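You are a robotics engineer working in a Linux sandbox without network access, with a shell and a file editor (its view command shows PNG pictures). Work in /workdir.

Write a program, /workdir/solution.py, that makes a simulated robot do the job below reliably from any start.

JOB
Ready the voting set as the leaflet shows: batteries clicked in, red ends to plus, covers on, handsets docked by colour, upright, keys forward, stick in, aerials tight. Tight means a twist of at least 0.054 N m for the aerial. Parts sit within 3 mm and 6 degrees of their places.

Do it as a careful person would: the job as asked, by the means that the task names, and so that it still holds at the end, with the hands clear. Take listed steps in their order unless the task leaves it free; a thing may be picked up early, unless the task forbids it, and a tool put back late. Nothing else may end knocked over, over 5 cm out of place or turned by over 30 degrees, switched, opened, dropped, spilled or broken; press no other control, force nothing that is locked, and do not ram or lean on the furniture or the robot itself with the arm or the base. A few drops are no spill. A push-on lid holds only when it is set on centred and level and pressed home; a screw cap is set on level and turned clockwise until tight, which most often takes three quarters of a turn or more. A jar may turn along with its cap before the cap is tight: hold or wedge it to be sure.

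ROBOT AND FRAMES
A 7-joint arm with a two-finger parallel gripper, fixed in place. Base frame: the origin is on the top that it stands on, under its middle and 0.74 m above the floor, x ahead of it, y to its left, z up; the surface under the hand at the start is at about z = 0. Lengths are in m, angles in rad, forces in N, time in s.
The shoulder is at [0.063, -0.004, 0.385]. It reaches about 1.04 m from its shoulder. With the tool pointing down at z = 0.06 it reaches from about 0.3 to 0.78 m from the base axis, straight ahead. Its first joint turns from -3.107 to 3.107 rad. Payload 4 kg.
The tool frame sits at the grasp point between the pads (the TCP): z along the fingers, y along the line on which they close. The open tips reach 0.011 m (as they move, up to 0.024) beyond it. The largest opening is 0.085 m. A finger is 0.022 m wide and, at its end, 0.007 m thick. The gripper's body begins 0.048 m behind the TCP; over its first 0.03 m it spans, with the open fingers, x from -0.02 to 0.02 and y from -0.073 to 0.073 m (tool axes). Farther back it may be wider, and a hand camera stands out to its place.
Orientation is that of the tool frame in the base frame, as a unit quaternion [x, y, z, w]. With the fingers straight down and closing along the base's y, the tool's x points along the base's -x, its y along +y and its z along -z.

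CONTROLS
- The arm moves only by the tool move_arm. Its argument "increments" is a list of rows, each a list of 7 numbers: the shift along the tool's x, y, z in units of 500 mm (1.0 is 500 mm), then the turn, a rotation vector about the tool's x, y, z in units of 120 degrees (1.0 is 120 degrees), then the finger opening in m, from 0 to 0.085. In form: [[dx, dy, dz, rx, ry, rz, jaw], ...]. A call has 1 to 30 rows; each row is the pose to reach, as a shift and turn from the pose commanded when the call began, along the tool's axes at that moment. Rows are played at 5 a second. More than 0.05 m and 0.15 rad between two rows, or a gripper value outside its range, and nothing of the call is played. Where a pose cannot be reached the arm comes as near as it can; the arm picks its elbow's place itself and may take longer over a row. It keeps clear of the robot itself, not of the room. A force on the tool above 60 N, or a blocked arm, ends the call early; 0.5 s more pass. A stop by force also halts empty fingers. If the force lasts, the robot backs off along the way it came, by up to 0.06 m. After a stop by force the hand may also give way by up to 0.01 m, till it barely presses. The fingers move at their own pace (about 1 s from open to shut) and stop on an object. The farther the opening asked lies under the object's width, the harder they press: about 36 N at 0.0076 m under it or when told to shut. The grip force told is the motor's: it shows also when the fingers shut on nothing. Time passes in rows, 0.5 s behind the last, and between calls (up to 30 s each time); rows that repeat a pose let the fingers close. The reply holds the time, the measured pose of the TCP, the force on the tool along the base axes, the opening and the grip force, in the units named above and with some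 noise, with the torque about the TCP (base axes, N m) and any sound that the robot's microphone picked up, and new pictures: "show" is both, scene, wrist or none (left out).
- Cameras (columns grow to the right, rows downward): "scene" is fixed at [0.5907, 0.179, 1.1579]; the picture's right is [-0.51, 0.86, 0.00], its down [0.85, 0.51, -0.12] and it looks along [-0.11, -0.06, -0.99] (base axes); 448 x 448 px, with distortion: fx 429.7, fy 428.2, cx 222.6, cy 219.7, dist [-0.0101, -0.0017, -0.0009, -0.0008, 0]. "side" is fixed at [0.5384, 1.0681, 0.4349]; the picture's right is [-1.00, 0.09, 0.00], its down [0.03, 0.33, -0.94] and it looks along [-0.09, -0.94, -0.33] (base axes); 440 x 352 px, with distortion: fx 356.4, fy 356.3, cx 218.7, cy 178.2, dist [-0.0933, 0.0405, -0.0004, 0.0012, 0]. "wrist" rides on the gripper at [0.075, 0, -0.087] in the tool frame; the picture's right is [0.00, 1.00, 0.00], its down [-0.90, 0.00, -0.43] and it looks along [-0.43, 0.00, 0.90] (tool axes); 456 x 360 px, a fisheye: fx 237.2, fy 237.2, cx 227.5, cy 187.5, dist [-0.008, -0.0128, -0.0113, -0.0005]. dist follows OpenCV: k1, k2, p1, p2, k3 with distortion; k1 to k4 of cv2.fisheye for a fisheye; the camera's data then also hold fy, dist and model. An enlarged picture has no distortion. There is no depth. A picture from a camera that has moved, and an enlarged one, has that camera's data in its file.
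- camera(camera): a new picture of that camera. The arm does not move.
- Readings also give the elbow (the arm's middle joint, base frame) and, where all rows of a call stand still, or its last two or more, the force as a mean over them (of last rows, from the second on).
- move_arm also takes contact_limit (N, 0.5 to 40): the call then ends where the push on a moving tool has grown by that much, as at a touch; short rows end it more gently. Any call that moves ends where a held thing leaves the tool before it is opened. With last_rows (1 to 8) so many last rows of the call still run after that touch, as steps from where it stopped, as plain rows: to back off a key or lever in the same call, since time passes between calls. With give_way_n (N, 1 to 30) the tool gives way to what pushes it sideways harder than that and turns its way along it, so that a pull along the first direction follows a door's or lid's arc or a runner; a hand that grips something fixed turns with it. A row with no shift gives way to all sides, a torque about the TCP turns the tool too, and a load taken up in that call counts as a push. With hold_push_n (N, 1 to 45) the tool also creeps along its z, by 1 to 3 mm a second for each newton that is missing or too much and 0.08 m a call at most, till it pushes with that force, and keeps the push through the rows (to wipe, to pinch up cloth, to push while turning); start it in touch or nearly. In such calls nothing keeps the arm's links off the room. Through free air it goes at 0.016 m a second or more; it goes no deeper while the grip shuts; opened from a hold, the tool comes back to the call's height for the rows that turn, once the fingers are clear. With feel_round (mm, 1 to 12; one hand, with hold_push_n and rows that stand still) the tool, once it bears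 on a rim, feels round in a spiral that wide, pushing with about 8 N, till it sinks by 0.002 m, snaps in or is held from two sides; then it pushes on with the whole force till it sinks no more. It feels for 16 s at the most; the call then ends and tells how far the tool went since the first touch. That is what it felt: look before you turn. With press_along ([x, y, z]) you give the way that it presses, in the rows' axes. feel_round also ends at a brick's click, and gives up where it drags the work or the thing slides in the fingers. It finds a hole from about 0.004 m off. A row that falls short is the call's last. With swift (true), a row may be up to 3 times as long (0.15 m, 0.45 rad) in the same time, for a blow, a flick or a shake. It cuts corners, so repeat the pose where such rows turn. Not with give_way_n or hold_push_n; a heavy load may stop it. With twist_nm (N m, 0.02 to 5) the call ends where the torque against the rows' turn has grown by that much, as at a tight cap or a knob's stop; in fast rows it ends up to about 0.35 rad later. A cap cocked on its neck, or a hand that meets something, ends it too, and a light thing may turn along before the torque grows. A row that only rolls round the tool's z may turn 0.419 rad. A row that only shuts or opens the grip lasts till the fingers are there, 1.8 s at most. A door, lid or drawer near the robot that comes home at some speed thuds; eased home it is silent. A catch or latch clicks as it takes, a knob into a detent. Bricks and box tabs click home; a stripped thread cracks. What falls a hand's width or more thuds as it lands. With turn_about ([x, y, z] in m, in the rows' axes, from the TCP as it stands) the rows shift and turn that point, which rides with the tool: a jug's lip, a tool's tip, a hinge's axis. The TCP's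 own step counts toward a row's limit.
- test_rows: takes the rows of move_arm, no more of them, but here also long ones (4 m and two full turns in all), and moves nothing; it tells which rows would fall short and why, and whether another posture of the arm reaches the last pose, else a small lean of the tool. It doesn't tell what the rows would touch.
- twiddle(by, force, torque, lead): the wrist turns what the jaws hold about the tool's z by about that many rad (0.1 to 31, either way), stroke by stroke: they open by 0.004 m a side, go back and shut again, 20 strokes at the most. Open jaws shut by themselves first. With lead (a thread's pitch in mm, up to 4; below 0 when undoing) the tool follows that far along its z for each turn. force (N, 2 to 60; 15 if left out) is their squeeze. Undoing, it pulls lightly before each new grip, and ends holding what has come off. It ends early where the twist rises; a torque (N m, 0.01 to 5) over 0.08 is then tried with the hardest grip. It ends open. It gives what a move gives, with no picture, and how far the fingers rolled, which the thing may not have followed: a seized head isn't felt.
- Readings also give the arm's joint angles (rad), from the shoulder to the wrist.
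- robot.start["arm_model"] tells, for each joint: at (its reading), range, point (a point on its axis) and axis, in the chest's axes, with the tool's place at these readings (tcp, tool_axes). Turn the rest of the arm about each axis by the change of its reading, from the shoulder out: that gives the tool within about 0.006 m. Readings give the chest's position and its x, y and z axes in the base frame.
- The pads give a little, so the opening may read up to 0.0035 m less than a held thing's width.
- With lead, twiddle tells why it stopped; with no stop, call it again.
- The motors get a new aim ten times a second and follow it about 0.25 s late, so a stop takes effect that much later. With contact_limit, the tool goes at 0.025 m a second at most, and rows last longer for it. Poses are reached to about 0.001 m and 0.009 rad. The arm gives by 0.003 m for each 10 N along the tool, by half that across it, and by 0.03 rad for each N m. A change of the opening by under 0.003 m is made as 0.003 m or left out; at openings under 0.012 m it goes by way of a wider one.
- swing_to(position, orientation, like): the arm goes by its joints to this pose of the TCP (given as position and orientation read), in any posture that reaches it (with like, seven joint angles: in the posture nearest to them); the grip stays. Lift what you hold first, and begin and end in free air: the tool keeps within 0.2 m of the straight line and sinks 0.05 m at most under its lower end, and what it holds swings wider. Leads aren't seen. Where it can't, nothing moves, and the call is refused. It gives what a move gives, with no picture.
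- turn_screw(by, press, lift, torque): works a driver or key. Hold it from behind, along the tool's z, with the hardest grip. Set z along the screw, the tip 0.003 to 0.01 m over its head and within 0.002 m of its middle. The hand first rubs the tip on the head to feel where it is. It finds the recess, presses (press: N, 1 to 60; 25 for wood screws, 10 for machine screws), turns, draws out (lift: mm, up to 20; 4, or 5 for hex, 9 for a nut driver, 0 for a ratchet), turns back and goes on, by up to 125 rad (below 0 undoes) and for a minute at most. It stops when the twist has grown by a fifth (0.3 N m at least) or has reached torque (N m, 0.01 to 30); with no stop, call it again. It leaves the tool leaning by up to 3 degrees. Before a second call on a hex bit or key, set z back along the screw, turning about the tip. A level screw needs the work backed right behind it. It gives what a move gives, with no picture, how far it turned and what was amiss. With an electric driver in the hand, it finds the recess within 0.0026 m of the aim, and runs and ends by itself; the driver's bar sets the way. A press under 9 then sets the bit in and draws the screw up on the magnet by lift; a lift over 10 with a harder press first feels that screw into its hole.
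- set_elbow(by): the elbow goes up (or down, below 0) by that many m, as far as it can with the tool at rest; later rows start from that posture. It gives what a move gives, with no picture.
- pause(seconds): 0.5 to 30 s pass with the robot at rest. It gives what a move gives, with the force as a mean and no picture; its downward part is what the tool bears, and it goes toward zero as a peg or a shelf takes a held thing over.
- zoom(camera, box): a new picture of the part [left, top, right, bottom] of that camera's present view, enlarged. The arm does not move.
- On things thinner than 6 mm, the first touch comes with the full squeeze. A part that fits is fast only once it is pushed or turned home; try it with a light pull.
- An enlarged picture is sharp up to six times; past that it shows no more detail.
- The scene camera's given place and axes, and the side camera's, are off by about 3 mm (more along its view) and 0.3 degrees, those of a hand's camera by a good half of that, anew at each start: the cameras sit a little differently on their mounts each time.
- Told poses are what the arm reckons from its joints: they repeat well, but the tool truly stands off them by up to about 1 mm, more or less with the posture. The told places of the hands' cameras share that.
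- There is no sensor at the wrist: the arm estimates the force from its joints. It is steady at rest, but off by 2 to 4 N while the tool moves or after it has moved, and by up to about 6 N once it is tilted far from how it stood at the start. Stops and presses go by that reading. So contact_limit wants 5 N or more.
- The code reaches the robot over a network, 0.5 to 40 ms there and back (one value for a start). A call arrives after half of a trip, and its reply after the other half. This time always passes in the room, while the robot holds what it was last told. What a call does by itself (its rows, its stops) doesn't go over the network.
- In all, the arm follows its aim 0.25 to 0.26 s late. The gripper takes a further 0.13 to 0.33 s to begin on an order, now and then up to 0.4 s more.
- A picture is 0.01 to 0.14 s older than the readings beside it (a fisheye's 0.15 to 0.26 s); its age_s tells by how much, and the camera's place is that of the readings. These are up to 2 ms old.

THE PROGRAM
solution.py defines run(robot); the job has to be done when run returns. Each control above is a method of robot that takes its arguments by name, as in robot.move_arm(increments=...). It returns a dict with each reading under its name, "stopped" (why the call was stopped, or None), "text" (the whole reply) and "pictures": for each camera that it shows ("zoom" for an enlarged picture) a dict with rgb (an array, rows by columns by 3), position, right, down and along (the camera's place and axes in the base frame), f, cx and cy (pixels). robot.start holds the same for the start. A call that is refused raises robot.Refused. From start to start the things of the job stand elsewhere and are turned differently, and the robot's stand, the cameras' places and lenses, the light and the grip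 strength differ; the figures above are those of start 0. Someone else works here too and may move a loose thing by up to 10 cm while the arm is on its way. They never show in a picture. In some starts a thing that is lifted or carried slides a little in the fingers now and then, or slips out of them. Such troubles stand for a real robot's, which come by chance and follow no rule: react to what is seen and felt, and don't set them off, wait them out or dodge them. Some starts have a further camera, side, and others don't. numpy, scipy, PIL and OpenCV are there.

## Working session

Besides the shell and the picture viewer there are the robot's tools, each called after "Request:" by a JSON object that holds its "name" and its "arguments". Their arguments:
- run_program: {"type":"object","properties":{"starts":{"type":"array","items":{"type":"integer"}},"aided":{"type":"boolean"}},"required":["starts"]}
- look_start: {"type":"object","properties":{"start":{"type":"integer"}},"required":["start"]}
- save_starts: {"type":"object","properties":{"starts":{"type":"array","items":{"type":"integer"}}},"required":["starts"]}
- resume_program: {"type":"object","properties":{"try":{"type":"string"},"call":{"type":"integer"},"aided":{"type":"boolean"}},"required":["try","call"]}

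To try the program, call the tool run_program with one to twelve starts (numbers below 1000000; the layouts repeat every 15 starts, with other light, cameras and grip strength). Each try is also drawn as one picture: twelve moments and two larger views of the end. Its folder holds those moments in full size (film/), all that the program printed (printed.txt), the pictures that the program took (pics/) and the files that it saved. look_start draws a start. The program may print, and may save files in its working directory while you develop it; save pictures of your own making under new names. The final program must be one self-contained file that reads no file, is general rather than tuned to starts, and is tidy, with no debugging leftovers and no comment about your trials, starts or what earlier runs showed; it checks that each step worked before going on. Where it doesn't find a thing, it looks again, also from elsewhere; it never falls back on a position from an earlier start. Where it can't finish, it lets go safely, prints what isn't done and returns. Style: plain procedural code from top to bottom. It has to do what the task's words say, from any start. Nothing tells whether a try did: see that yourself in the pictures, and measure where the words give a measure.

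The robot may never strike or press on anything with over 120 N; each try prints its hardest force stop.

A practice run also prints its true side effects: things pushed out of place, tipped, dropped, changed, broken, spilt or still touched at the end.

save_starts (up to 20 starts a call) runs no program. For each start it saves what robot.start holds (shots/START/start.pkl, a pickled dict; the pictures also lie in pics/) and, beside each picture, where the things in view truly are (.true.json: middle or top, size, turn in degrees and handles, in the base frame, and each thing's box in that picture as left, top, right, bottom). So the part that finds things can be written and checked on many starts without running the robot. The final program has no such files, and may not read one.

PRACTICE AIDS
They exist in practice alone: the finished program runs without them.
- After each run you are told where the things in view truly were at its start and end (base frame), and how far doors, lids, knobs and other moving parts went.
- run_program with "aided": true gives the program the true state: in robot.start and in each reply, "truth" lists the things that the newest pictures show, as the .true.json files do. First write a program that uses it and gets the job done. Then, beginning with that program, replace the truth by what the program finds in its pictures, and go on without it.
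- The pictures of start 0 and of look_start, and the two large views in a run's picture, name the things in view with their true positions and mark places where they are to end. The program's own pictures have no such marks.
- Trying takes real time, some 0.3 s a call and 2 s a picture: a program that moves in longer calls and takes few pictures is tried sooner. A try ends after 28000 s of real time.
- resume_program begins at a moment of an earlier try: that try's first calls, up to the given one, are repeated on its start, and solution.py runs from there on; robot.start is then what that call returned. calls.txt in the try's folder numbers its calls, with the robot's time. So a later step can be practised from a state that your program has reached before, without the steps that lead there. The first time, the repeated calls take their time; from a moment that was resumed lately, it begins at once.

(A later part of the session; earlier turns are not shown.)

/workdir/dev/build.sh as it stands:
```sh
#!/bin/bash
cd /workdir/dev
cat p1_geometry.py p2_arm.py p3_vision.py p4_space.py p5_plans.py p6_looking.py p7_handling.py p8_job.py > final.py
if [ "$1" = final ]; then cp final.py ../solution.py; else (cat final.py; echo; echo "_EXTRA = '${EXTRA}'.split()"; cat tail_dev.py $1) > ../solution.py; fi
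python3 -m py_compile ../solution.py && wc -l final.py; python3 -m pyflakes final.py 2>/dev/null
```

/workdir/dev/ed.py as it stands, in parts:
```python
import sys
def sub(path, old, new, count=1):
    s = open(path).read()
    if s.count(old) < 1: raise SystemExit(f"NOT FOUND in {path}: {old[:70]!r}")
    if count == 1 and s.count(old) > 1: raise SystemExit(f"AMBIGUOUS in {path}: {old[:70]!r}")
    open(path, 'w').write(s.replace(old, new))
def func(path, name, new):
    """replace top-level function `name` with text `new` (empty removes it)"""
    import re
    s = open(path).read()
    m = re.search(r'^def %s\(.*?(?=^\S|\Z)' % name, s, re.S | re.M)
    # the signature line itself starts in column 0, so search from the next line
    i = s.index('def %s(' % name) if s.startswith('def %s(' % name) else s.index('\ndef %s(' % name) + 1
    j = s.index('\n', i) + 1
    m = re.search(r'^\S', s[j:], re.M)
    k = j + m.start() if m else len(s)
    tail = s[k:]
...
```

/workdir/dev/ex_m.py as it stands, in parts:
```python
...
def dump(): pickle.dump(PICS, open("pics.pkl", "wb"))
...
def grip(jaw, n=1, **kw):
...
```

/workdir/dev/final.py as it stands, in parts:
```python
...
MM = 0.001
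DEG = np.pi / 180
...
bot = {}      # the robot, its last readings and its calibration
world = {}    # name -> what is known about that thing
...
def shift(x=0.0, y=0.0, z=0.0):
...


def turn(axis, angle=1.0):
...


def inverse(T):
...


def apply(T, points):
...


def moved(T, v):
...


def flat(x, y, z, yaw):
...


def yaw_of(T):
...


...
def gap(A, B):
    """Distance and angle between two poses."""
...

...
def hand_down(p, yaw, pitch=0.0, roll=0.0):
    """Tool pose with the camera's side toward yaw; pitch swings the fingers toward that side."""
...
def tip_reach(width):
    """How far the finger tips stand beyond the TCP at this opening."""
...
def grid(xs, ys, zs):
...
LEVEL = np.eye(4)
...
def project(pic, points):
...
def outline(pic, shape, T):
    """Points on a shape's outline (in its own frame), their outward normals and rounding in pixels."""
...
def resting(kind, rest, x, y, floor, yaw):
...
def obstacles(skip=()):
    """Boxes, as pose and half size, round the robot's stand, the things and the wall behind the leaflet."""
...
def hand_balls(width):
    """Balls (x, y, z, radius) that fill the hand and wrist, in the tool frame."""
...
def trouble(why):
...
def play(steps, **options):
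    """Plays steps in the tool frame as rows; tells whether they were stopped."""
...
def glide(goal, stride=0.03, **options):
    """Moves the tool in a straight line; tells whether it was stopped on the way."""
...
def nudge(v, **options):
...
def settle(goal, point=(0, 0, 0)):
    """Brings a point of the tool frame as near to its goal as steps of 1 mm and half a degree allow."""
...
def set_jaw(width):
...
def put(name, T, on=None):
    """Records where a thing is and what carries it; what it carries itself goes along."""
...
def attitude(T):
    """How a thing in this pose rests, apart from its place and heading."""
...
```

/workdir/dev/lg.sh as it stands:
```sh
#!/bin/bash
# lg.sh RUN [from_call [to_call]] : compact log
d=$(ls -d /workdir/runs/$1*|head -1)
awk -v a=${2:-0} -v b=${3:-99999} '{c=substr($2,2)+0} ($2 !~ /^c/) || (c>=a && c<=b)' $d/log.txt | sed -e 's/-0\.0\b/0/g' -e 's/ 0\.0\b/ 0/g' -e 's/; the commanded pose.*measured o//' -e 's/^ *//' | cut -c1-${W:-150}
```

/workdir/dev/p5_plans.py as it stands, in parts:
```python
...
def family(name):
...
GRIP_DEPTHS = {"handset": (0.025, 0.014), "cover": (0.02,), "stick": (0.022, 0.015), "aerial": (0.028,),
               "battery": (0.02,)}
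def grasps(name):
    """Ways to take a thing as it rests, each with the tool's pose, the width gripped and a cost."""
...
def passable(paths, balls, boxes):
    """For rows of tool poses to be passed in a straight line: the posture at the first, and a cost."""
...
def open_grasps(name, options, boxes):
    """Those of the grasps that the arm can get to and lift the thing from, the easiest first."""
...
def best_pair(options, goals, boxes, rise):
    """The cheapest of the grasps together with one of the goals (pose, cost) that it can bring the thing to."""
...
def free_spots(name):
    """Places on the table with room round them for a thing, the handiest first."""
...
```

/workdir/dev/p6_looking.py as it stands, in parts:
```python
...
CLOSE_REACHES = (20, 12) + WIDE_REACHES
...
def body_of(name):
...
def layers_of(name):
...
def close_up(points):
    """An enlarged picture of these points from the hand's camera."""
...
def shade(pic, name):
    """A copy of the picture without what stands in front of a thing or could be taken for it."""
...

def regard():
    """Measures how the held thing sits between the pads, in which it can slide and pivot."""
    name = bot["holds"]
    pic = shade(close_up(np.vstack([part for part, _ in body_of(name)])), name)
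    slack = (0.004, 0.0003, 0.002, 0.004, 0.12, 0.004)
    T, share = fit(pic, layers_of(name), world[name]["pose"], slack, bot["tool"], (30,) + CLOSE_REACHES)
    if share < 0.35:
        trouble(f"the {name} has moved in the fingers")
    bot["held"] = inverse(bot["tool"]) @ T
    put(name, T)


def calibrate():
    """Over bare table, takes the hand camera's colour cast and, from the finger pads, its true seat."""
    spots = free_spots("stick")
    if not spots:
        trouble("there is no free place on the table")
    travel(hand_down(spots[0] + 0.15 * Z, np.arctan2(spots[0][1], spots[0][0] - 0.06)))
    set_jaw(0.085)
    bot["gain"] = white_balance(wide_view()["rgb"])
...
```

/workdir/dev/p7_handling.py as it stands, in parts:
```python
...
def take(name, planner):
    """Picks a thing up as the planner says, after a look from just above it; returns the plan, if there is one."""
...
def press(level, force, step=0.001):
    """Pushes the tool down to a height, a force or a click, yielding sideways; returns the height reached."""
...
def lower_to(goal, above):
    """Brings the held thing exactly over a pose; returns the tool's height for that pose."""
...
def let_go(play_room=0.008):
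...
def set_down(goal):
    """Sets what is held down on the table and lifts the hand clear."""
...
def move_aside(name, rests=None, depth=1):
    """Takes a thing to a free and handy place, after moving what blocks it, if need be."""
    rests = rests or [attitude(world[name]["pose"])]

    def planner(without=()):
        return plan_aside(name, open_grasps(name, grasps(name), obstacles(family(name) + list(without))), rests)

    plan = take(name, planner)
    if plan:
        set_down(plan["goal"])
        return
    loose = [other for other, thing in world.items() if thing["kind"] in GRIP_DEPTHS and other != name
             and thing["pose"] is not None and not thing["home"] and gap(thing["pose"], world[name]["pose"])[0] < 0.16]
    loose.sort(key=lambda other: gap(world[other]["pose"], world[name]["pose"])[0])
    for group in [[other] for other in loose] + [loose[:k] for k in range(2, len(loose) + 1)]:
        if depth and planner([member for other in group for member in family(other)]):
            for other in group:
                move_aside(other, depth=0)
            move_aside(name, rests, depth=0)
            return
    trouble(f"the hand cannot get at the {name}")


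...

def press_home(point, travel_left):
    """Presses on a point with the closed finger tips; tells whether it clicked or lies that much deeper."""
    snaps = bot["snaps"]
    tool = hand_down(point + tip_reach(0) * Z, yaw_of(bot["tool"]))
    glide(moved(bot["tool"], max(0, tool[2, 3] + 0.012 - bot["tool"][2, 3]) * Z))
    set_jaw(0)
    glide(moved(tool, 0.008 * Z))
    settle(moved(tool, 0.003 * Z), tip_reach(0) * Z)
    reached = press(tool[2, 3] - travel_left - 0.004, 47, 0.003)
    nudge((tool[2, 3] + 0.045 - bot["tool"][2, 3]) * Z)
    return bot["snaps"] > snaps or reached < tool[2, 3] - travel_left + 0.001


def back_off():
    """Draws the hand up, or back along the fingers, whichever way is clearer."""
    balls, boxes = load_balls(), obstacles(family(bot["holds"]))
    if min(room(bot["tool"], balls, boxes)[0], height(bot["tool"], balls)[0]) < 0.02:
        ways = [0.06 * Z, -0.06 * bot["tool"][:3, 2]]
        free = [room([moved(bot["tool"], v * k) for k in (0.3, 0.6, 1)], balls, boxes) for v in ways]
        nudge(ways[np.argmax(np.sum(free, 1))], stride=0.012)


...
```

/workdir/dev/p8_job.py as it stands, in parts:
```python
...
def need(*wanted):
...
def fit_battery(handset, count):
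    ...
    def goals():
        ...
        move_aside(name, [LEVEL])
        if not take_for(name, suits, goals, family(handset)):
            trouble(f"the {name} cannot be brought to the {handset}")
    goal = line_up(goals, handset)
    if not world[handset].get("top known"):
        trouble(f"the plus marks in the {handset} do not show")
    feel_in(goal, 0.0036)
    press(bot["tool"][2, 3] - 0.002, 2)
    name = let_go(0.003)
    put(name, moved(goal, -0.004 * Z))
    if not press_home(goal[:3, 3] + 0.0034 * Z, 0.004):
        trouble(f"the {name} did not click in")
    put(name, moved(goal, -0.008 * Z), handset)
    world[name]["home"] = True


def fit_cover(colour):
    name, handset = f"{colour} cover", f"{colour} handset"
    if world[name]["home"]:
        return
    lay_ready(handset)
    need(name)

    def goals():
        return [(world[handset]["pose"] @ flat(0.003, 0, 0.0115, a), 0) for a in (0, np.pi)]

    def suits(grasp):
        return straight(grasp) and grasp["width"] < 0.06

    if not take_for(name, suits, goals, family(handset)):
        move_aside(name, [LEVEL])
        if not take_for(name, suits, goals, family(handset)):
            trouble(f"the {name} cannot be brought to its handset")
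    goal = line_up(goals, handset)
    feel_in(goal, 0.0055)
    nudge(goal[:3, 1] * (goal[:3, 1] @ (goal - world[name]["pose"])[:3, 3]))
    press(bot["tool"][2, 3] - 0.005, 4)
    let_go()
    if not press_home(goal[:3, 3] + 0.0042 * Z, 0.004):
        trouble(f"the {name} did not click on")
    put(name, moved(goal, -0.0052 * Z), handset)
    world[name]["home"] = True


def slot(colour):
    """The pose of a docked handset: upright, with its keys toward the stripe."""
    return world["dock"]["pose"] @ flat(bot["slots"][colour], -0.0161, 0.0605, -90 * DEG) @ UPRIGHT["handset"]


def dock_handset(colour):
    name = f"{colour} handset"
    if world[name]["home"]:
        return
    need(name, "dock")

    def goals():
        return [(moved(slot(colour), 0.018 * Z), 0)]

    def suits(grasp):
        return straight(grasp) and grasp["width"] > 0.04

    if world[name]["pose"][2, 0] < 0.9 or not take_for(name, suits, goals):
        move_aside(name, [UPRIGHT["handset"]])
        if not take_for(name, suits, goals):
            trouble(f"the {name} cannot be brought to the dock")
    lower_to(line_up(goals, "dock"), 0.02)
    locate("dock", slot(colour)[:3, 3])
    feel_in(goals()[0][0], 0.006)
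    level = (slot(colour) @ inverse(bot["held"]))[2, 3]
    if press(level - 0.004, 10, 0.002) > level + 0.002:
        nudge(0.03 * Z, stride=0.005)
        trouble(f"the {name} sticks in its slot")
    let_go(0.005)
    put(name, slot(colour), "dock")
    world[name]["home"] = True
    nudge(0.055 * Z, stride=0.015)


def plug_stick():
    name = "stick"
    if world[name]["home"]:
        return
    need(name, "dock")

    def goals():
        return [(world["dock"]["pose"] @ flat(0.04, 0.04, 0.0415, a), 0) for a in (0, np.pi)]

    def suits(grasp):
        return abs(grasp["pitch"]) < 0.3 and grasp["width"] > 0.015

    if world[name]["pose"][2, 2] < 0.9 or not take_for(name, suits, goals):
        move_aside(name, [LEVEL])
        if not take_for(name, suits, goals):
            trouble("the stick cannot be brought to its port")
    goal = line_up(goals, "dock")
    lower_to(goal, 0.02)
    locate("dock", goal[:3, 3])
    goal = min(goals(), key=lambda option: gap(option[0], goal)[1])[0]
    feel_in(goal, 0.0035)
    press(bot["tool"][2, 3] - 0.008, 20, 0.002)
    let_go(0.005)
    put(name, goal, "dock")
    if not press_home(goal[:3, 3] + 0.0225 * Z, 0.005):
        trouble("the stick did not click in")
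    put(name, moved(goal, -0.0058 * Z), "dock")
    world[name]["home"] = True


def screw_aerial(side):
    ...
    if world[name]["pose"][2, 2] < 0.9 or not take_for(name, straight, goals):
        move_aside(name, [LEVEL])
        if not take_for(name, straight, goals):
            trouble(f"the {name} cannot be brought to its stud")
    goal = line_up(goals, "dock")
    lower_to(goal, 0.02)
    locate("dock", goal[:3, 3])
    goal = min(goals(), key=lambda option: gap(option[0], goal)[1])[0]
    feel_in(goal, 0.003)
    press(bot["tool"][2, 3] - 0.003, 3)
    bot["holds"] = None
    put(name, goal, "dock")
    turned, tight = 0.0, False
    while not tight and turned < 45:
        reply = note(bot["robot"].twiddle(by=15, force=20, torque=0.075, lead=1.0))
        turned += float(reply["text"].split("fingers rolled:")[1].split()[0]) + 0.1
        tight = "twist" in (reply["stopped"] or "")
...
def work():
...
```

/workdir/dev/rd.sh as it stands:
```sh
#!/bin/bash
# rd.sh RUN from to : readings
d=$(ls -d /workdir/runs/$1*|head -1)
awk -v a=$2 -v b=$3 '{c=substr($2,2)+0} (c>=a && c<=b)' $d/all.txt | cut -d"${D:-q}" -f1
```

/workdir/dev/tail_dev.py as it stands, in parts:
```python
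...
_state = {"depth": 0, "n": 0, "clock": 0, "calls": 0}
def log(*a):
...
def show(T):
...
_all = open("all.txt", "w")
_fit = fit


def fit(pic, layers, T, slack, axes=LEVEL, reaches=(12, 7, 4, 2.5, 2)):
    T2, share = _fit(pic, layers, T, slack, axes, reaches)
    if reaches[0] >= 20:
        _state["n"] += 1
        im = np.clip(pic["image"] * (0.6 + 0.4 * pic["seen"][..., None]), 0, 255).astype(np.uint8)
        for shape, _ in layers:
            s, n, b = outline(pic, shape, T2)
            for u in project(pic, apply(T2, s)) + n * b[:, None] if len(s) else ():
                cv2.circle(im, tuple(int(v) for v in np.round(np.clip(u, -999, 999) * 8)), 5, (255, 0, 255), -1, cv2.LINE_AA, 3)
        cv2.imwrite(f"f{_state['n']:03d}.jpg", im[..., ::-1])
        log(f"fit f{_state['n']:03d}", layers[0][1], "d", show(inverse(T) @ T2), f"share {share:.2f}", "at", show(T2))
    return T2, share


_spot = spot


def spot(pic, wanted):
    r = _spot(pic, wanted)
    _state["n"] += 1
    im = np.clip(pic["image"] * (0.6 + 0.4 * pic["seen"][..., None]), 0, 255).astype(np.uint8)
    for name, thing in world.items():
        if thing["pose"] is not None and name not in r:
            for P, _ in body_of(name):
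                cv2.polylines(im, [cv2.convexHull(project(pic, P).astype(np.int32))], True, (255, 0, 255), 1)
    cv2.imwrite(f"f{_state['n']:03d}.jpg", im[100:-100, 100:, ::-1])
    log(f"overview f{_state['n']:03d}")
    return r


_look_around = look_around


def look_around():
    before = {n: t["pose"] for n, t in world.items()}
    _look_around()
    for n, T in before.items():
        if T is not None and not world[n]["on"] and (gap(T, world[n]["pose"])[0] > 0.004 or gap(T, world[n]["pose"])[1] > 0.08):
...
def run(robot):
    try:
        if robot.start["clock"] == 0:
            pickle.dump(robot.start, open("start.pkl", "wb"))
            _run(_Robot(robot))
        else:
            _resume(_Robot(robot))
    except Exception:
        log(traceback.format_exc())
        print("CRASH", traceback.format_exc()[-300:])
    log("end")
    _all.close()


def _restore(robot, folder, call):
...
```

View /workdir/dev/b.png

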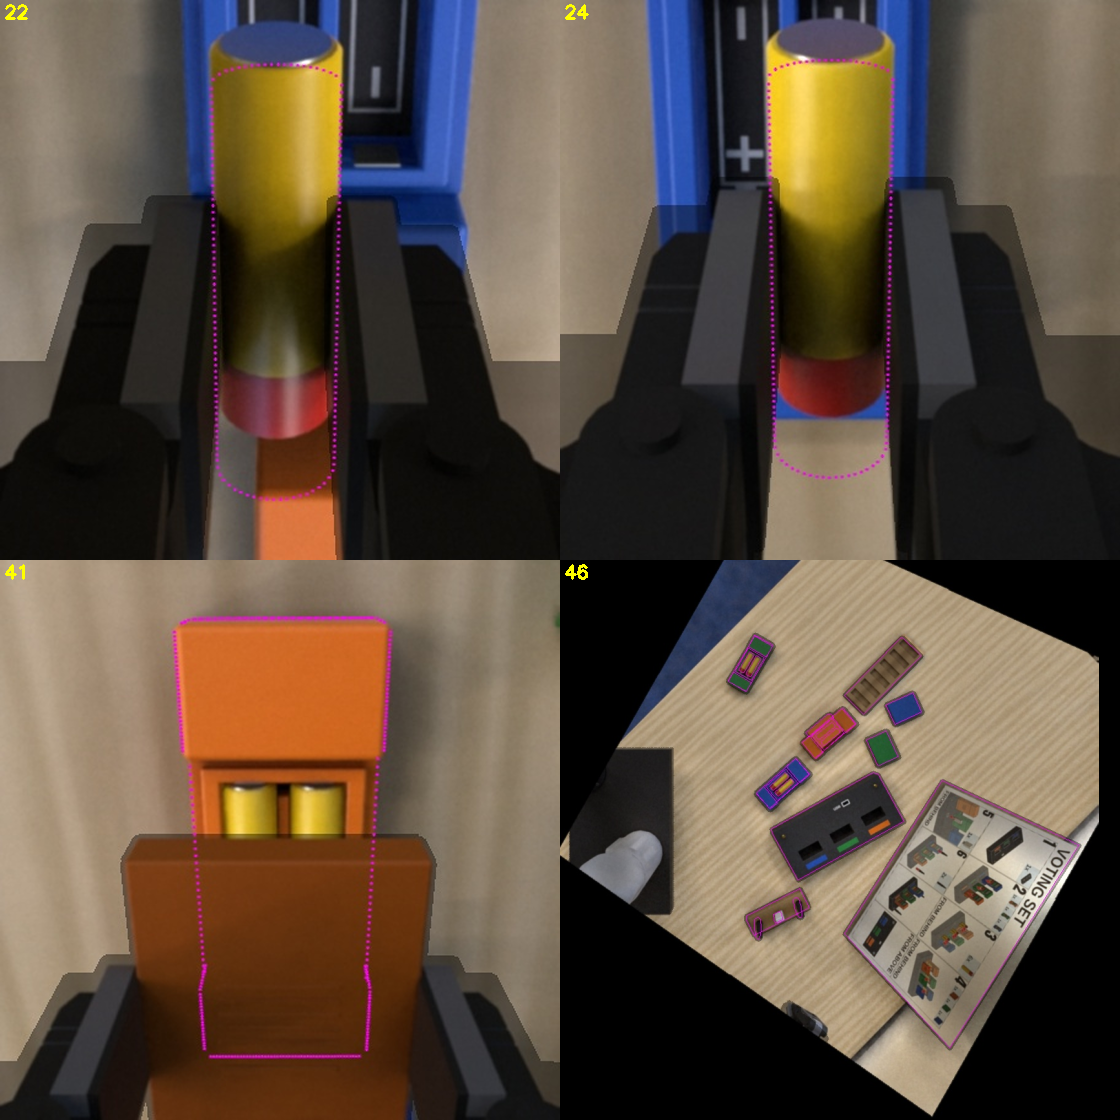

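View /workdir/dev/a.png

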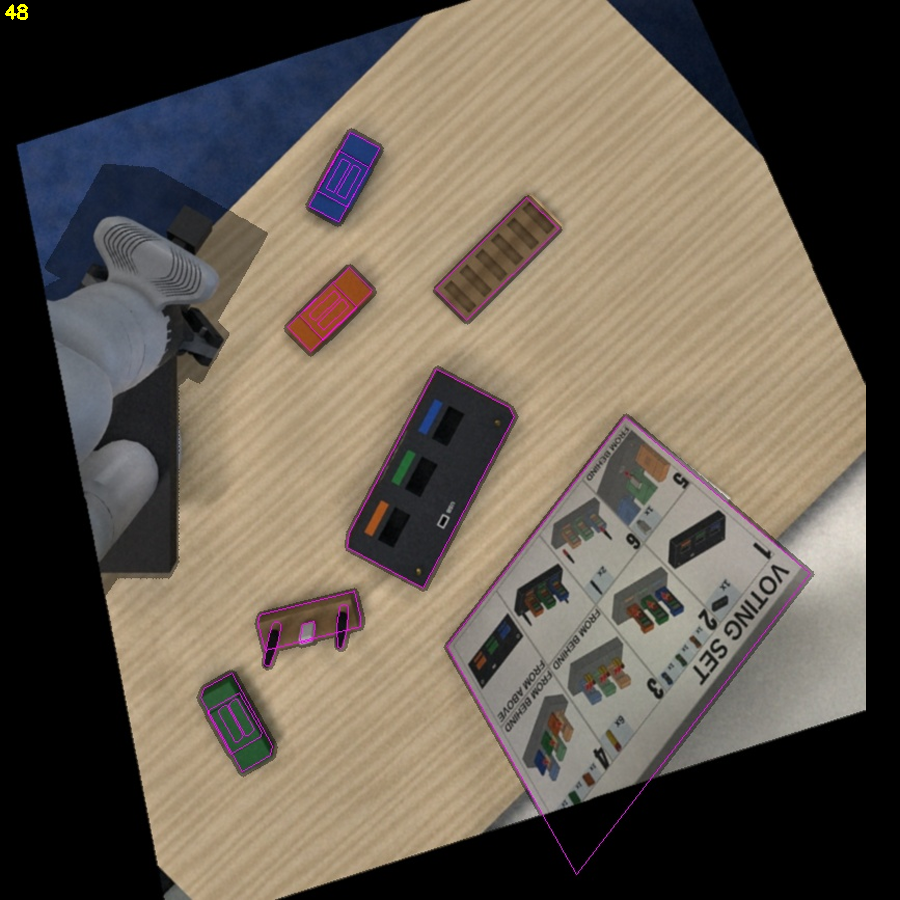

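```bash
cd /workdir/dev && python3 - <<'E'
from ed import *
func('p6_looking.py', 'regard', '''
def regard():
    """Measures how the held thing sits between the pads, in which it can slide and pivot."""
    name, tool = bot["holds"], bot["tool"]
    pic = shade(close_up(np.vstack([part for part, _ in body_of(name)])), name)
    slack = (0.004, 0.0003, 0.002, 0.004, 0.12, 0.004)
    best, most = None, 0.35
    for x, z, pitch in sorted(grid((0, -4, 4, -9, 9), (0, 5), (0, -12, 12)), key=np.linalg.norm):
        slid = shift(x * MM, 0, z * MM + 0.015) @ turn(Y, pitch * DEG) @ shift(z=-0.015)
        T, share = fit(pic, layers_of(name), tool @ slid @ bot["held"], slack, tool, CLOSE_REACHES)
        if share > most + 0.03:
            best, most = T, share
        if most > 0.9:
            break
    if best is None:
        trouble(f"the {name} has moved in the fingers")
    bot["held"] = inverse(tool) @ best
    put(name, best)
''')
func('p7_handling.py', 'feel_in', '''
def feel_in(goal, depth, width=0.0):
    """Lowers the held thing into an opening; where it lands on the rim, feels round that wide for the way in."""
    level = lower_to(goal, depth + 0.002)
    if press(level, 3.5) > level + 0.45 * depth and width:
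        play([LEVEL] * 5, hold_push_n=4, feel_round=width)
    if bot["tool"][2, 3] > level + 0.45 * depth:
        nudge(0.03 * Z, stride=0.01)
        trouble(f"the {bot['holds']} does not go in")
''')
func('p7_handling.py', 'press_home', '''
def press_home(point, travel_left):
    """Presses on a point with the closed finger tips, until a click or as hard as a fit can need."""
    tool = hand_down(point + tip_reach(0) * Z, yaw_of(bot["tool"]))
    glide(moved(bot["tool"], max(0, tool[2, 3] + 0.012 - bot["tool"][2, 3]) * Z))
    set_jaw(0)
    glide(moved(tool, 0.008 * Z))
    settle(moved(tool, 0.003 * Z), tip_reach(0) * Z)
    press(tool[2, 3] - travel_left - 0.004, 47, 0.003)
    nudge((tool[2, 3] + 0.045 - bot["tool"][2, 3]) * Z)
''')
sub('p7_handling.py', '''        set_down(plan["goal"])
        return
    loose''', '''        set_down(plan["goal"])
        return
    if depth and not any(np.allclose(how[2], attitude(world[name]["pose"])[2]) for how in rests):
        move_aside(name)
        move_aside(name, rests, depth=0)
        return
    loose''')
sub('p8_job.py', '''    name = let_go(0.003)
    put(name, moved(goal, -0.004 * Z))
    if not press_home(goal[:3, 3] + 0.0034 * Z, 0.004):
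''', '''    name, snaps = let_go(0.003), bot["snaps"]
    put(name, moved(goal, -0.004 * Z))
    press_home(goal[:3, 3] + 0.0034 * Z, 0.004)
    if bot["snaps"] == snaps:
''')
s = open('p8_job.py').read()
a = s.index('    feel_in(goal, 0.0055)'); b = s.index('def slot(')
s = s[:a] + '''    snaps = bot["snaps"]
    ahead = goal[:3, 0] * np.sign(goal[:3, 0] @ bot["tool"][:3, 0])
    edge = goal[:3, 3] + 0.033 * ahead - 0.0055 * Z
    tilted = shift(*edge) @ turn(np.cross(Z, ahead), 6 * DEG) @ shift(*-edge) @ goal
    feel_in(moved(tilted, -0.002 * ahead), 0.0035)
    glide(moved(tilted, 0.002 * ahead) @ inverse(bot["held"]), stride=0.001)
    glide(moved(goal, 0.005 * ahead) @ inverse(bot["held"]), stride=0.001)
    press(bot["tool"][2, 3] - 0.007, 4)
    pushed = shift(*(world[name]["pose"] - goal)[:2, 3])
    put(handset, pushed @ world[handset]["pose"])
    let_go()
    press_home(apply(pushed, goal[:3, 3]), 0.002)
    if bot["snaps"] == snaps:
        trouble(f"the {name} did not click on")
    put(name, moved(pushed @ goal, -0.0072 * Z), handset)
    world[name]["home"] = True


''' + s[b:]
s = s.replace("flat(0.003, 0, 0.0115, a)", "flat(0.003, 0, 0.0135, a)")
s = s.replace("feel_in(goals()[0][0], 0.006)", "feel_in(goals()[0][0], 0.006, 3)").replace("feel_in(goal, 0.0035)", "feel_in(goal, 0.0035, 2.5)").replace("feel_in(goal, 0.003)", "feel_in(goal, 0.003, 2.5)")
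s = s.replace('''    feel_in(goal, 0.0035, 2.5)
''', '''    snaps = bot["snaps"]
    feel_in(goal, 0.0035, 2.5)
''').replace('''    if not press_home(goal[:3, 3] + 0.0225 * Z, 0.005):
''', '''    if bot["snaps"] == snaps:
        press_home(goal[:3, 3] + 0.0225 * Z, 0.005)
    else:
        nudge(0.05 * Z, stride=0.015)
    if bot["snaps"] == snaps:
''')
open('p8_job.py', 'w').write(s)
# dev: log only the final fit of regard / locate
s = open('tail_dev.py').read()
a = s.index('_fit = fit'); b = s.index('_spot = spot')
s = s[:a] + '''_fit = fit
_fits = []


def fit(pic, layers, T, slack, axes=LEVEL, reaches=(12, 7, 4, 2.5, 2)):
    T2, share = _fit(pic, layers, T, slack, axes, reaches)
    _fits.append((pic, layers, T, T2, share))
    return T2, share


def _draw_fit(what, name):
    if not _fits:
        return
    now = world[name]["pose"] if name else None
    pic, layers, T, T2, share = next((f for f in _fits if f[3] is now), max(_fits, key=lambda f: f[4]))
    _state["n"] += 1
    im = np.clip(pic["image"] * (0.6 + 0.4 * pic["seen"][..., None]), 0, 255).astype(np.uint8)
    for shape, _ in layers:
        s, n, b = outline(pic, shape, T2)
        for u in project(pic, apply(T2, s)) + n * b[:, None] if len(s) else ():
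            cv2.circle(im, tuple(int(v) for v in np.round(np.clip(u, -999, 999) * 8)), 5, (255, 0, 255), -1, cv2.LINE_AA, 3)
    cv2.imwrite(f"f{_state['n']:03d}.jpg", im[..., ::-1])
    pickle.dump(({k: v for k, v in pic.items() if k not in ("image", "hsv", "maps")}, name, _fits[0][2], bot["gain"], bot["tool"]), _pics)
    log(f"{what} f{_state['n']:03d}", name, "d", show(inverse(_fits[0][2]) @ T2), f"share {share:.2f}", "at", show(T2))


_pics = open("fits.pkl", "wb")


def _watch(fn):
    inner = globals()[fn]

    def outer(*a, **k):
        name = a[0] if a else bot["holds"]
        _fits.clear()
        try:
            return inner(*a, **k)
        finally:
            _draw_fit(fn, name)
    globals()[fn] = outer


for _n in ("regard", "locate", "calibrate"):
    _watch(_n)
''' + s[b:]
s = s.replace('    _all.close()', '    _all.close()\n    _pics.close()')
open('tail_dev.py', 'w').write(s)
E
cat > x.py <<'E'

def _resume(robot):
    _restore(robot, "018", 316)
    work()
E
./build.sh x.py
```

```text
1736 final.py
```

Request:
{"name": "resume_program", "arguments": {"try": "018_start8", "call": 316}}

```text
start 8: the program ran to its end; ended at 956 s after 506 calls; force stops 0; side effects: none; picture: runs/022_start8/film.png
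truly, at the start (base frame, m): voting dock middle [0.532, -0.01, 0.027], turned -136.0 degrees; blue voting handset middle [0.324, 0.155, 0.012], turned -116.0 degrees; green voting handset middle [0.2, 0.052, 0.012], turned -125.0 degrees; orange voting handset middle [0.452, 0.229, 0.012], turned -25.0 degrees; battery middle [0.586, 0.42, 0.007], turned 54.0 degrees; battery middle [0.644, 0.258, 0.007], turned 21.0 degrees; blue battery cover middle [0.826, 0.295, 0.006], turned 168.0 degrees; battery middle [0.492, 0.409, 0.007], turned 36.0 degrees; battery middle [0.54, 0.369, 0.007], turned 82.0 degrees; green battery cover middle [0.599, 0.189, 0.006], turned -137.0 degrees; battery middle [0.481, 0.32, 0.007], turned -30.0 degrees; battery middle [0.717, 0.296, 0.007], turned 56.0 degrees; orange battery cover middle [0.711, 0.134, 0.006], turned -86.0 degrees; aerial middle [0.343, -0.21, 0.05], turned -155.0 degrees; aerial middle [0.253, -0.253, 0.05], turned -155.0 degrees; receiver stick middle [0.298, -0.232, 0.035], turned -155.0 degrees
truly, at the end (base frame, m): voting dock middle [0.532, -0.01, 0.027], turned -136.0 degrees; blue voting handset middle [0.328, 0.155, 0.012], turned -116.0 degrees; green voting handset middle [0.29, 0.349, 0.012], turned -120.0 degrees; orange voting handset middle [0.464, -0.053, 0.083], turned -46.0 degrees; battery middle [0.281, 0.351, 0.012], turned -119.0 degrees; battery middle [0.335, 0.149, 0.012], turned -116.0 degrees; blue battery cover middle [0.327, 0.153, 0.018], turned -116.0 degrees; battery middle [0.296, 0.342, 0.012], turned -120.0 degrees; battery middle [0.458, -0.06, 0.086], turned -136.0 degrees; green battery cover middle [0.288, 0.347, 0.018], turned -120.0 degrees; battery middle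 [0.471, -0.048, 0.086], turned 44.0 degrees; battery middle [0.319, 0.157, 0.012], turned -116.0 degrees; orange battery cover middle [0.468, -0.058, 0.086], turned -83.0 degrees; aerial middle [0.343, -0.21, 0.05], turned -155.0 degrees; aerial middle [0.253, -0.253, 0.05], turned -155.0 degrees; receiver stick middle [0.298, -0.232, 0.035], turned -155.0 degrees
the blue cover: the fingers did not close on the blue cover
docking the green handset: the hand cannot get at the green handset
docking the green handset: the hand cannot get at the green handset
docking the green handset: the hand cannot get at the green handset
docking the green handset: the hand cannot get at the green handset
docking the green handset: the hand cannot get at the green handset
docking the green handset: the hand cannot get at the green handset
Not done: docking the green handset; docking the blue handset; the stick; the left aerial; the right aerial
```

```bash
cd /workdir/dev && ./lg.sh 022 316 385 | grep -v -e "top lead" -e "take " | head -32; echo ...; n=$(grep -n "dock_handset orange" ../runs/022*/log.txt | head -1 | cut -d: -f1); tail -n +$n ../runs/022*/log.txt | sed -e 's/-0\.0\b/0/g' -e 's/ 0\.0\b/ 0/g' -e 's/^ *//' | cut -c1-150 | grep -v -e "top lead" | head -75
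```

```text
379.6 c316 fit_battery orange handset 1
379.6 c316 fit_battery orange handset 2
379.6 c316 fit_battery green handset 1
379.6 c316 fit_battery green handset 2
379.6 c316 fit_battery blue handset 1
379.6 c316 fit_battery blue handset 2
379.6 c316 fit_cover orange
388.3 c323   locate f001 orange cover d [-0.6 -0.3 -0.7 0 0 0.1] share 1.00 at [710.1 133.6 4.8 0 0 -86.6]
397.5 c329   -> {pitch=0.000 offset=0.000 width=0.050 opening=0.066 cost=0.003 total=0.078}
397.5 c329  line_up fn orange handset
401.6 c332   regard f002 orange cover d [-0.6 -0.3 -0.3 0 0 0] share 1.00 at [453.0 226.1 85.0 0.1 0.2 -26.4]
401.6 c334   locate f003 orange handset d [0.7 -1.4 0.1 0 0 1.0] share 0.98 at [450.7 225.7 11.4 0 0 -25.2]
401.6 c334   -> [453.4 224.4 24.9 0 0 -25.2]
401.6 c334  feel_in [452.3 224.9 28.3 1.3 5.9 -25.2] 0.0035
408.8 c340   press 0.0473 3.5000
413.1 c346    -> 0.0471
415.8 c348  press 0.0372 4
420.9 c355   -> 0.0377
420.9 c355  let_go
422.0 c356   -> orange cover
422.0 c356  press_home [0.458, 0.2217, 0.0249] 0.0020
428.9 c363   press 0.0428 47 0.0030
432.5 c368    !!  ['heard: snap'] z 46.2 F [-4.3, -2.6, 20.7] w 0
433.9 c370    -> 0.0461
434.9 c371 fit_cover green
442.3 c376   locate f004 green cover d [0.7 0.2 -0.7 0 0 0.1] share 0.97 at [598.0 188.1 4.8 0 0 -137.0]
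451.3 c383   -> {pitch=0.000 offset=0.000 width=0.050 opening=0.066 cost=0.001 total=0.053}
451.3 c383  line_up fn green handset
...
600.0 c524 dock_handset orange
600.0 c524  move_aside orange handset list
600.0 c524   take orange handset fn
608.9 c531    locate f014 orange handset d [-1.1 -0.6 -0.8 0 0 -0.2] share 0.86 at [456.4 223.4 10.7 0 0 -25.1]
620.3 c540    -> {pitch=-0.524 offset=0.000 width=0.050 opening=0.066 cost=0.562 total=0.803}
620.3 c540   set_down [470.0 390.0 62.0 69.3 -69.3 69.3]
620.3 c540    line_up fn
631.1 c545     regard f015 orange handset d [-0.4 -0.1 1.1 -0.1 0 0] share 0.90 at [469.8 389.0 121.4 69.2 -69.5 69.2]
631.1 c546     -> [470.0 390.0 62.0 69.3 -69.3 69.3]
638.3 c552    press 0.0624 3
641.9 c557     -> 0.0675
641.9 c557    let_go
643.1 c558     -> orange handset
644.8 c559  take orange handset fn
656.6 c566   locate f016 orange handset d [0 0.3 -0.6 -0.1 0 0] share 0.76 at [469.7 390.2 62.0 69.3 -69.3 69.3]
668.0 c575   -> {pitch=0.000 offset=0.000 width=0.050 opening=0.066 cost=0.004 total=0.136}
668.0 c575  line_up fn dock
675.3 c579   regard f017 orange handset d [0.8 0.4 0.3 0 -0.1 0.1] share 0.98 at [464.4 -55.7 160.8 100.5 -42.6 100.2]
675.3 c581   locate f018 dock d [0.6 -0.9 0.3 0 0 0.1] share 0.65 at [531.7 -10.5 22.3 0 0 -136.0]
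675.3 c581   -> [463.0 -54.5 100.8 100.2 -42.5 100.2]
683.1 c589  locate f019 dock d [-0.2 0 -0.3 0 0 0] share 0.63 at [531.8 -10.4 22.0 0 0 -136.0]
683.1 c589  feel_in [463.1 -54.4 100.5 100.2 -42.5 100.2] 0.0060 3
687.0 c593   press 0.1586 3.5000
692.8 c601    -> 0.1578
692.8 c601  press 0.1366 10 0.0020
701.5 c613   -> 0.1420
701.5 c613  let_go 0.0050
702.6 c614   -> orange handset
704.0 c615 dock_handset green
704.0 c615  move_aside green handset list
704.0 c615   take green handset fn
704.0 c615   move_aside green handset
704.0 c615    take green handset fn
712.1 c622     locate f020 green handset d [2.3 0.4 -0.4 0 0 0.1] share 0.82 at [294.5 348.2 11.1 0 0 -118.8]
723.2 c630     -> {pitch=0.000 offset=0.000 width=0.050 opening=0.066 cost=0.002 total=0.004}
723.2 c630    set_down [290.0 350.0 11.5 0 0 -120.0]
723.2 c630     line_up fn
725.1 c633      regard f021 green handset d [-1.7 -0.5 -0.5 0 -0.2 0.1] share 0.86 at [290.8 352.1 70.5 -0.2 -0.1 -119.6]
725.1 c634      -> [290.0 350.0 11.5 0 0 -120.0]
730.8 c638     press 0.0196 3
734.4 c643      -> 0.0250
734.4 c643     let_go
736.0 c644      -> green handset
737.7 c645   move_aside green handset list
737.7 c645    take green handset fn
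737.7 c645    trouble the hand cannot get at the green handset
737.7 c645 free_hand
737.7 c645 survey
737.7 c645  park arr
745.1 c652  spot {} ['dock', 'green handset', 'blue handset', 'rack', 'holder']
745.1 c652   -> []
745.1 c652  overview f022
745.1 c652 dock_handset green
745.1 c652  move_aside green handset list
745.1 c652   take green handset fn
745.1 c652   move_aside green handset
745.1 c652    take green handset fn
755.3 c657     locate f023 green handset d [0.3 0.3 -0.5 0 0 0.1] share 0.83 at [289.5 348.7 11.0 0 0 -120.1]
764.6 c664     -> {pitch=0.000 offset=0.000 width=0.050 opening=0.066 cost=0.001 total=0.003}
764.6 c664    set_down [290.0 350.0 11.5 0 0 -120.0]
764.6 c664     line_up fn
766.4 c667      regard f024 green handset d [-1.8 -0.4 -0.1 0 0 0] share 0.86 at [290.6 351.4 71.5 0 0 -120.1]
766.4 c668      -> [290.0 350.0 11.5 0 0 -120.0]
771.2 c671     press 0.0196 3
775.0 c676      -> 0.0250
775.0 c676     let_go
776.7 c677      -> green handset
778.3 c678   move_aside green handset list
778.3 c678    take green handset fn
778.3 c678    trouble the hand cannot get at the green handset
778.3 c678 free_hand
778.3 c678 survey
778.3 c678  park arr
785.6 c685  spot {} ['dock', 'green handset', 'blue handset', 'rack', 'holder']
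785.6 c685   -> []
```

```bash
cd /workdir/dev && python3 - <<'E'
from ed import *
func('p5_plans.py', 'plan_aside', '''
def can_rest(held, rests):
    """Whether a thing held like this can be set down in one of these attitudes, with the hand above it."""
    return any((how @ inverse(held))[2, 2] < -0.45 for how in rests)


def plan_aside(name, options, rests, next_grip=None):
    """A grasp and a free place at which to set the thing down in one of the given attitudes, handy for a next grip."""
    kind, boxes = world[name]["kind"], obstacles(family(name))
    options = [option for option in options if can_rest(option["held"], rests)][:10]
    for spot in free_spots(name) if options else ():
        goals = [resting(kind, how, *spot, yaw * DEG) for how in rests for yaw in range(0, 360, 30)]
        costs = np.zeros(len(goals))
        if next_grip is not None:
            paths = [[goal @ inverse(next_grip) @ shift(z=z) for z in (-0.055, 0)] for goal in goals]
            costs = 2 * passable(paths, hand_balls(0.066), boxes)[1]
        plan = best_pair(options, list(zip(goals, costs)), boxes, 0.06)
        if plan:
            return plan
    return None
''')
func('p7_handling.py', 'move_aside', '''
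def move_aside(name, rests=None, depth=1, next_grip=None):
    """Takes a thing to a free and handy place: in two steps if it has to be tipped, after moving what blocks it."""
    T = world[name]["pose"]
    rests = rests or [attitude(T)]

    def planner(without=()):
        options = open_grasps(name, grasps(name), obstacles(family(name) + list(without)))
        return plan_aside(name, options, rests, next_grip)

    plan = take(name, planner)
    if plan:
        set_down(plan["goal"])
        return
    grips = [inverse(grasp["tool"]) @ T for grasp in sorted(grasps(name), key=lambda grasp: grasp["cost"])]
    grips = [held for held in grips if can_rest(held, rests)]
    if depth and grips and not any(np.allclose(how[2], attitude(T)[2]) for how in rests):
        move_aside(name, next_grip=grips[0])
        move_aside(name, rests, depth=0)
        return
    loose = [other for other, thing in world.items() if thing["kind"] in GRIP_DEPTHS and other != name
             and thing["pose"] is not None and not thing["home"] and gap(thing["pose"], T)[0] < 0.16]
    loose.sort(key=lambda other: gap(world[other]["pose"], T)[0])
    for group in [[other] for other in loose] + [loose[:k] for k in range(2, len(loose) + 1)]:
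        if depth and planner([member for other in group for member in family(other)]):
            for other in group:
                move_aside(other, depth=0)
            move_aside(name, rests, 0, next_grip)
            return
    trouble(f"the hand cannot get at the {name}")
''')
sub('p8_job.py', "> level + 0.002:\n        nudge(0.03", "> level + 0.004:\n        nudge(0.03")
E
cat > x.py <<'E'

def _resume(robot):
    _restore(robot, "022", 615)
    work()
E
./build.sh x.py; head -3 ../runs/022*/calls.txt; tail -1 ../runs/022*/calls.txt
```

```text
1748 final.py
1 1.9 s move_arm
2 9.6 s swing_to
3 10.6 s pause
822 955.6 s pause
```

Request:
{"name": "resume_program", "arguments": {"try": "022_start8", "call": 615}}

```text
start 8: the program ran to its end; ended at 1049 s after 276 calls; force stops 0; side effects: none; picture: runs/023_start8/film.png
truly, at the start (base frame, m): voting dock middle [0.532, -0.01, 0.027], turned -136.0 degrees; blue voting handset middle [0.324, 0.155, 0.012], turned -116.0 degrees; green voting handset middle [0.2, 0.052, 0.012], turned -125.0 degrees; orange voting handset middle [0.452, 0.229, 0.012], turned -25.0 degrees; battery middle [0.586, 0.42, 0.007], turned 54.0 degrees; battery middle [0.644, 0.258, 0.007], turned 21.0 degrees; blue battery cover middle [0.826, 0.295, 0.006], turned 168.0 degrees; battery middle [0.492, 0.409, 0.007], turned 36.0 degrees; battery middle [0.54, 0.369, 0.007], turned 82.0 degrees; green battery cover middle [0.599, 0.189, 0.006], turned -137.0 degrees; battery middle [0.481, 0.32, 0.007], turned -30.0 degrees; battery middle [0.717, 0.296, 0.007], turned 56.0 degrees; orange battery cover middle [0.711, 0.134, 0.006], turned -86.0 degrees; aerial middle [0.343, -0.21, 0.05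], turned -155.0 degrees; aerial middle [0.253, -0.253, 0.05], turned -155.0 degrees; receiver stick middle [0.298, -0.232, 0.035], turned -155.0 degrees
truly, at the end (base frame, m): voting dock middle [0.532, -0.01, 0.027], turned -136.0 degrees; blue voting handset middle [0.579, 0.056, 0.083], turned 97.0 degrees; green voting handset middle [0.522, 0.001, 0.083], turned -46.0 degrees; orange voting handset middle [0.464, -0.053, 0.083], turned -46.0 degrees; battery middle [0.529, 0.007, 0.086], turned -135.0 degrees; battery middle [0.573, 0.05, 0.086], turned 44.0 degrees; blue battery cover middle [0.583, 0.052, 0.086], turned -135.0 degrees; battery middle [0.516, -0.005, 0.086], turned -26.0 degrees; battery middle [0.458, -0.06, 0.086], turned -134.0 degrees; green battery cover middle [0.526, -0.003, 0.086], turned 43.0 degrees; battery middle [0.471, -0.048, 0.086], turned 43.0 degrees; orange battery cover middle [0.468, -0.058, 0.086], turned -51.0 degrees; aerial middle [0.343, -0.21, 0.05], turned -155.0 degrees; aerial middle [0.253, -0.253, 0.05], turned -155.0 degrees; receiver stick middle [0.298, -0.232, 0.035], turned -155.0 degrees; aerial rack middle [0.298, -0.232, 0.011], turned -155.0 degrees
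the stick: the stick does not show clearly
the stick: the stick does not show clearly
the stick: the stick does not show clearly
the stick: the stick does not show clearly
the stick: the stick does not show clearly
the stick: the stick does not show clearly
Not done: the stick; the left aerial; the right aerial
```

```bash
cd /workdir/dev; ./lg.sh 023 | grep -E "locate|regard|feel_in|!!|move_aside|dock_handset|plug" | head -32 | cut -c1-140
```

```text
704.0 c615 dock_handset orange
704.0 c615 dock_handset green
704.0 c615  move_aside green handset list
704.0 c615   move_aside green handset
712.9 c622     locate f001 green handset d [2.3 0.4 -0.4 0 0 0] share 0.82 at [294.5 348.1 11.1 0 0 -118.9]
730.9 c634      regard f002 green handset d [-2.2 -0.3 0.1 0 -0.3 0] share 0.86 at [289.0 350.8 71.9 0.1 -0.2 -30.1]
746.2 c648   move_aside green handset list
751.8 c654     locate f003 green handset d [0.9 0.3 -0.4 0 0 0.1] share 0.97 at [290.6 350.1 11.1 0 0 -30.3]
770.4 c665      regard f004 green handset d [-0.4 -0.4 0.7 0 -0.1 0.1] share 0.95 at [289.3 349.9 121.4 0.1 -90.0 0.3]
791.6 c684   locate f005 green handset d [-0.5 -0.4 0.7 -0.3 0 0] share 0.98 at [290.9 349.1 61.5 0.3 -90.0 0.3]
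815.0 c697   regard f006 green handset d [0.7 0.2 -0.5 -0.1 0 0.3] share 0.99 at [519.7 2.0 160.6 100.2 -42.9 100.2]
815.0 c699   locate f007 dock d [0.2 -0.3 -0.2 0 0 -0.1] share 0.99 at [531.5 -10.3 21.7 0 0 -136.1]
822.9 c707  locate f008 dock d [0.2 0.2 -0.2 0 0 0] share 1.00 at [531.6 -10.6 21.6 0 0 -136.1]
822.9 c707  feel_in [520.4 1.0 100.1 100.1 -42.6 100.1] 0.0060 3
835.4 c716   !! stopped in row 5: it sank and bears again, or is held from two sides [] z 140.4 F [0.0, -0.2, 0.6] w 0.0499
842.3 c723 dock_handset blue
842.3 c723  move_aside blue handset list
842.3 c723   move_aside blue handset
852.6 c730     locate f009 blue handset d [1.7 0.5 0.1 0 0 0] share 0.82 at [326.9 153.7 11.3 0 0 -116.0]
866.6 c739      regard f010 blue handset d [-1.9 -0.6 -0.6 0 -0.3 0] share 0.96 at [408.8 191.6 70.9 -0.2 -0.2 -59.9]
878.8 c751   move_aside blue handset list
884.3 c757     locate f011 blue handset d [0.6 0.4 -0.3 0 0 -0.1] share 0.99 at [410.4 190.6 11.2 0 0 -60.0]
903.6 c771      regard f012 blue handset d [-0.5 -0.4 2.6 0 -3.3 0.1] share 0.92 at [409.6 193.8 121.6 -71.4 -71.7 -67.5]
924.7 c791   locate f013 blue handset d [0.1 0.6 -0.4 0.2 0 0] share 0.76 at [410.0 192.0 62.1 -69.5 -69.1 -69.5]
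943.6 c803   regard f014 blue handset d [0.5 0.1 -0.7 0 -0.4 0] share 0.96 at [577.2 57.1 160.3 100.6 -42.9 99.7]
943.6 c805   locate f015 dock d [-0.3 -0.1 0.7 0 0 0] share 0.44 at [531.7 -10.3 22.3 0 0 -136.1]
948.6 c810  locate f016 dock d [-0.1 0.3 0.2 0 0 0] share 0.39 at [531.9 -10.5 22.5 0 0 -136.1]
948.6 c810  feel_in [578.4 56.6 101.0 100.1 -42.6 100.1] 0.0060 3
960.4 c818   !! stopped in row 5: it sank and bears again, or is held from two sides [] z 141.1 F [-0.9, -1.4, 1.1] w 0.0499
968.0 c826 plug_stick
975.8 c833   locate f017 stick d [0.0 0.1 0.6 0 0 -0.3] share 0.32 at [301.8 -230.1 35.6 0 0 -154.7]
981.9 c840 plug_stick
```

```bash
cd /workdir/dev && python3 m.py 023 6 8 16 17; ./rd.sh 023 708 718 | cut -c1-80; ./rd.sh 023 811 819 | cut -c1-80
```

```text
823.8 c708 [520.8 1.1 177.4 -70.6 -165.1 -0.2] F [-0.7, -0.8, -1.7] M [0.06, -0.
824.9 c709 [520.9 0.1 167.6 -70.6 -165.1 -0.2] F [0.2, 0.1, -1.5] M [-0.06, -0.1
825.8 c710 [521.8 1.1 164.9 -70.6 -165.1 -0.2] F [0.1, -0.5, -1.4] M [0.0, -0.19
826.8 c711 [521.1 0.1 165.7 -70.6 -165.1 -0.2] F [0.1, -0.3, -2.0] M [-0.03, -0.
827.7 c712 [521.3 0.3 164.2 -70.6 -165.1 -0.2] F [0.3, -0.6, -1.4] M [-0.06, -0.
828.6 c713 [521.3 0.3 164.9 -70.6 -165.1 -0.2] F [0.6, -0.6, -2.0] M [-0.03, -0.
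829.3 c714 [521.3 0.3 164.6 -70.6 -165.1 -0.2] F [0.6, -0.6, -1.9] M [-0.03, -0.
830.0 c715 [521.6 0.3 164.0 -70.5 -164.9 -0.0] F [0.0, -0.1, 1.8] M [-0.07, -0.0
835.4 c716 [522.0 0.3 140.4 -69.5 -165.5 -0.7] F [0.0, -0.2, 0.6] M [-0.1, -0.29
837.0 c717 [521.8 0.4 140.4 -69.5 -165.7 -0.5] F [-0.1, -0.4, 0.4] M [-0.03, -0.
837.7 c718 [522.0 0.6 140.3 -69.5 -165.5 -0.4] F [-0.7, -0.1, 4.6] M [-0.11, -0.
949.5 c811 [578.5 56.5 178.2 165.4 -70.5 0.5] F [-0.4, -0.1, -1.4] M [0.01, -0.0
950.6 c812 [578.2 56.9 168.0 165.4 -70.5 0.5] F [-0.5, 0.7, -1.0] M [-0.01, -0.2
951.5 c813 [579.5 56.1 166.8 165.4 -70.5 0.5] F [-0.7, 0.6, -1.0] M [-0.04, -0.1
952.4 c814 [577.9 57.5 166.3 165.3 -70.4 1.3] F [0.0, 0.1, -1.7] M [0.0, -0.11, 
953.1 c815 [577.9 57.5 165.9 165.3 -70.4 1.3] F [0.0, 0.1, -1.6] M [0.0, -0.1, -
953.9 c816 [578.2 57.4 164.9 165.4 -70.5 1.4] F [-0.3, -0.3, 0.5] M [0.02, -0.18
954.6 c817 [578.2 57.4 164.9 165.4 -70.5 1.4] F [-0.6, -0.6, 2.2] M [0.04, -0.15
960.4 c818 [578.3 56.2 141.1 165.1 -70.2 0.7] F [-0.9, -1.4, 1.1] M [0.25, -0.09
961.9 c819 [578.4 56.2 141.1 165.2 -70.2 0.7] F [-1.2, -1.5, 0.9] M [0.23, -0.08
```

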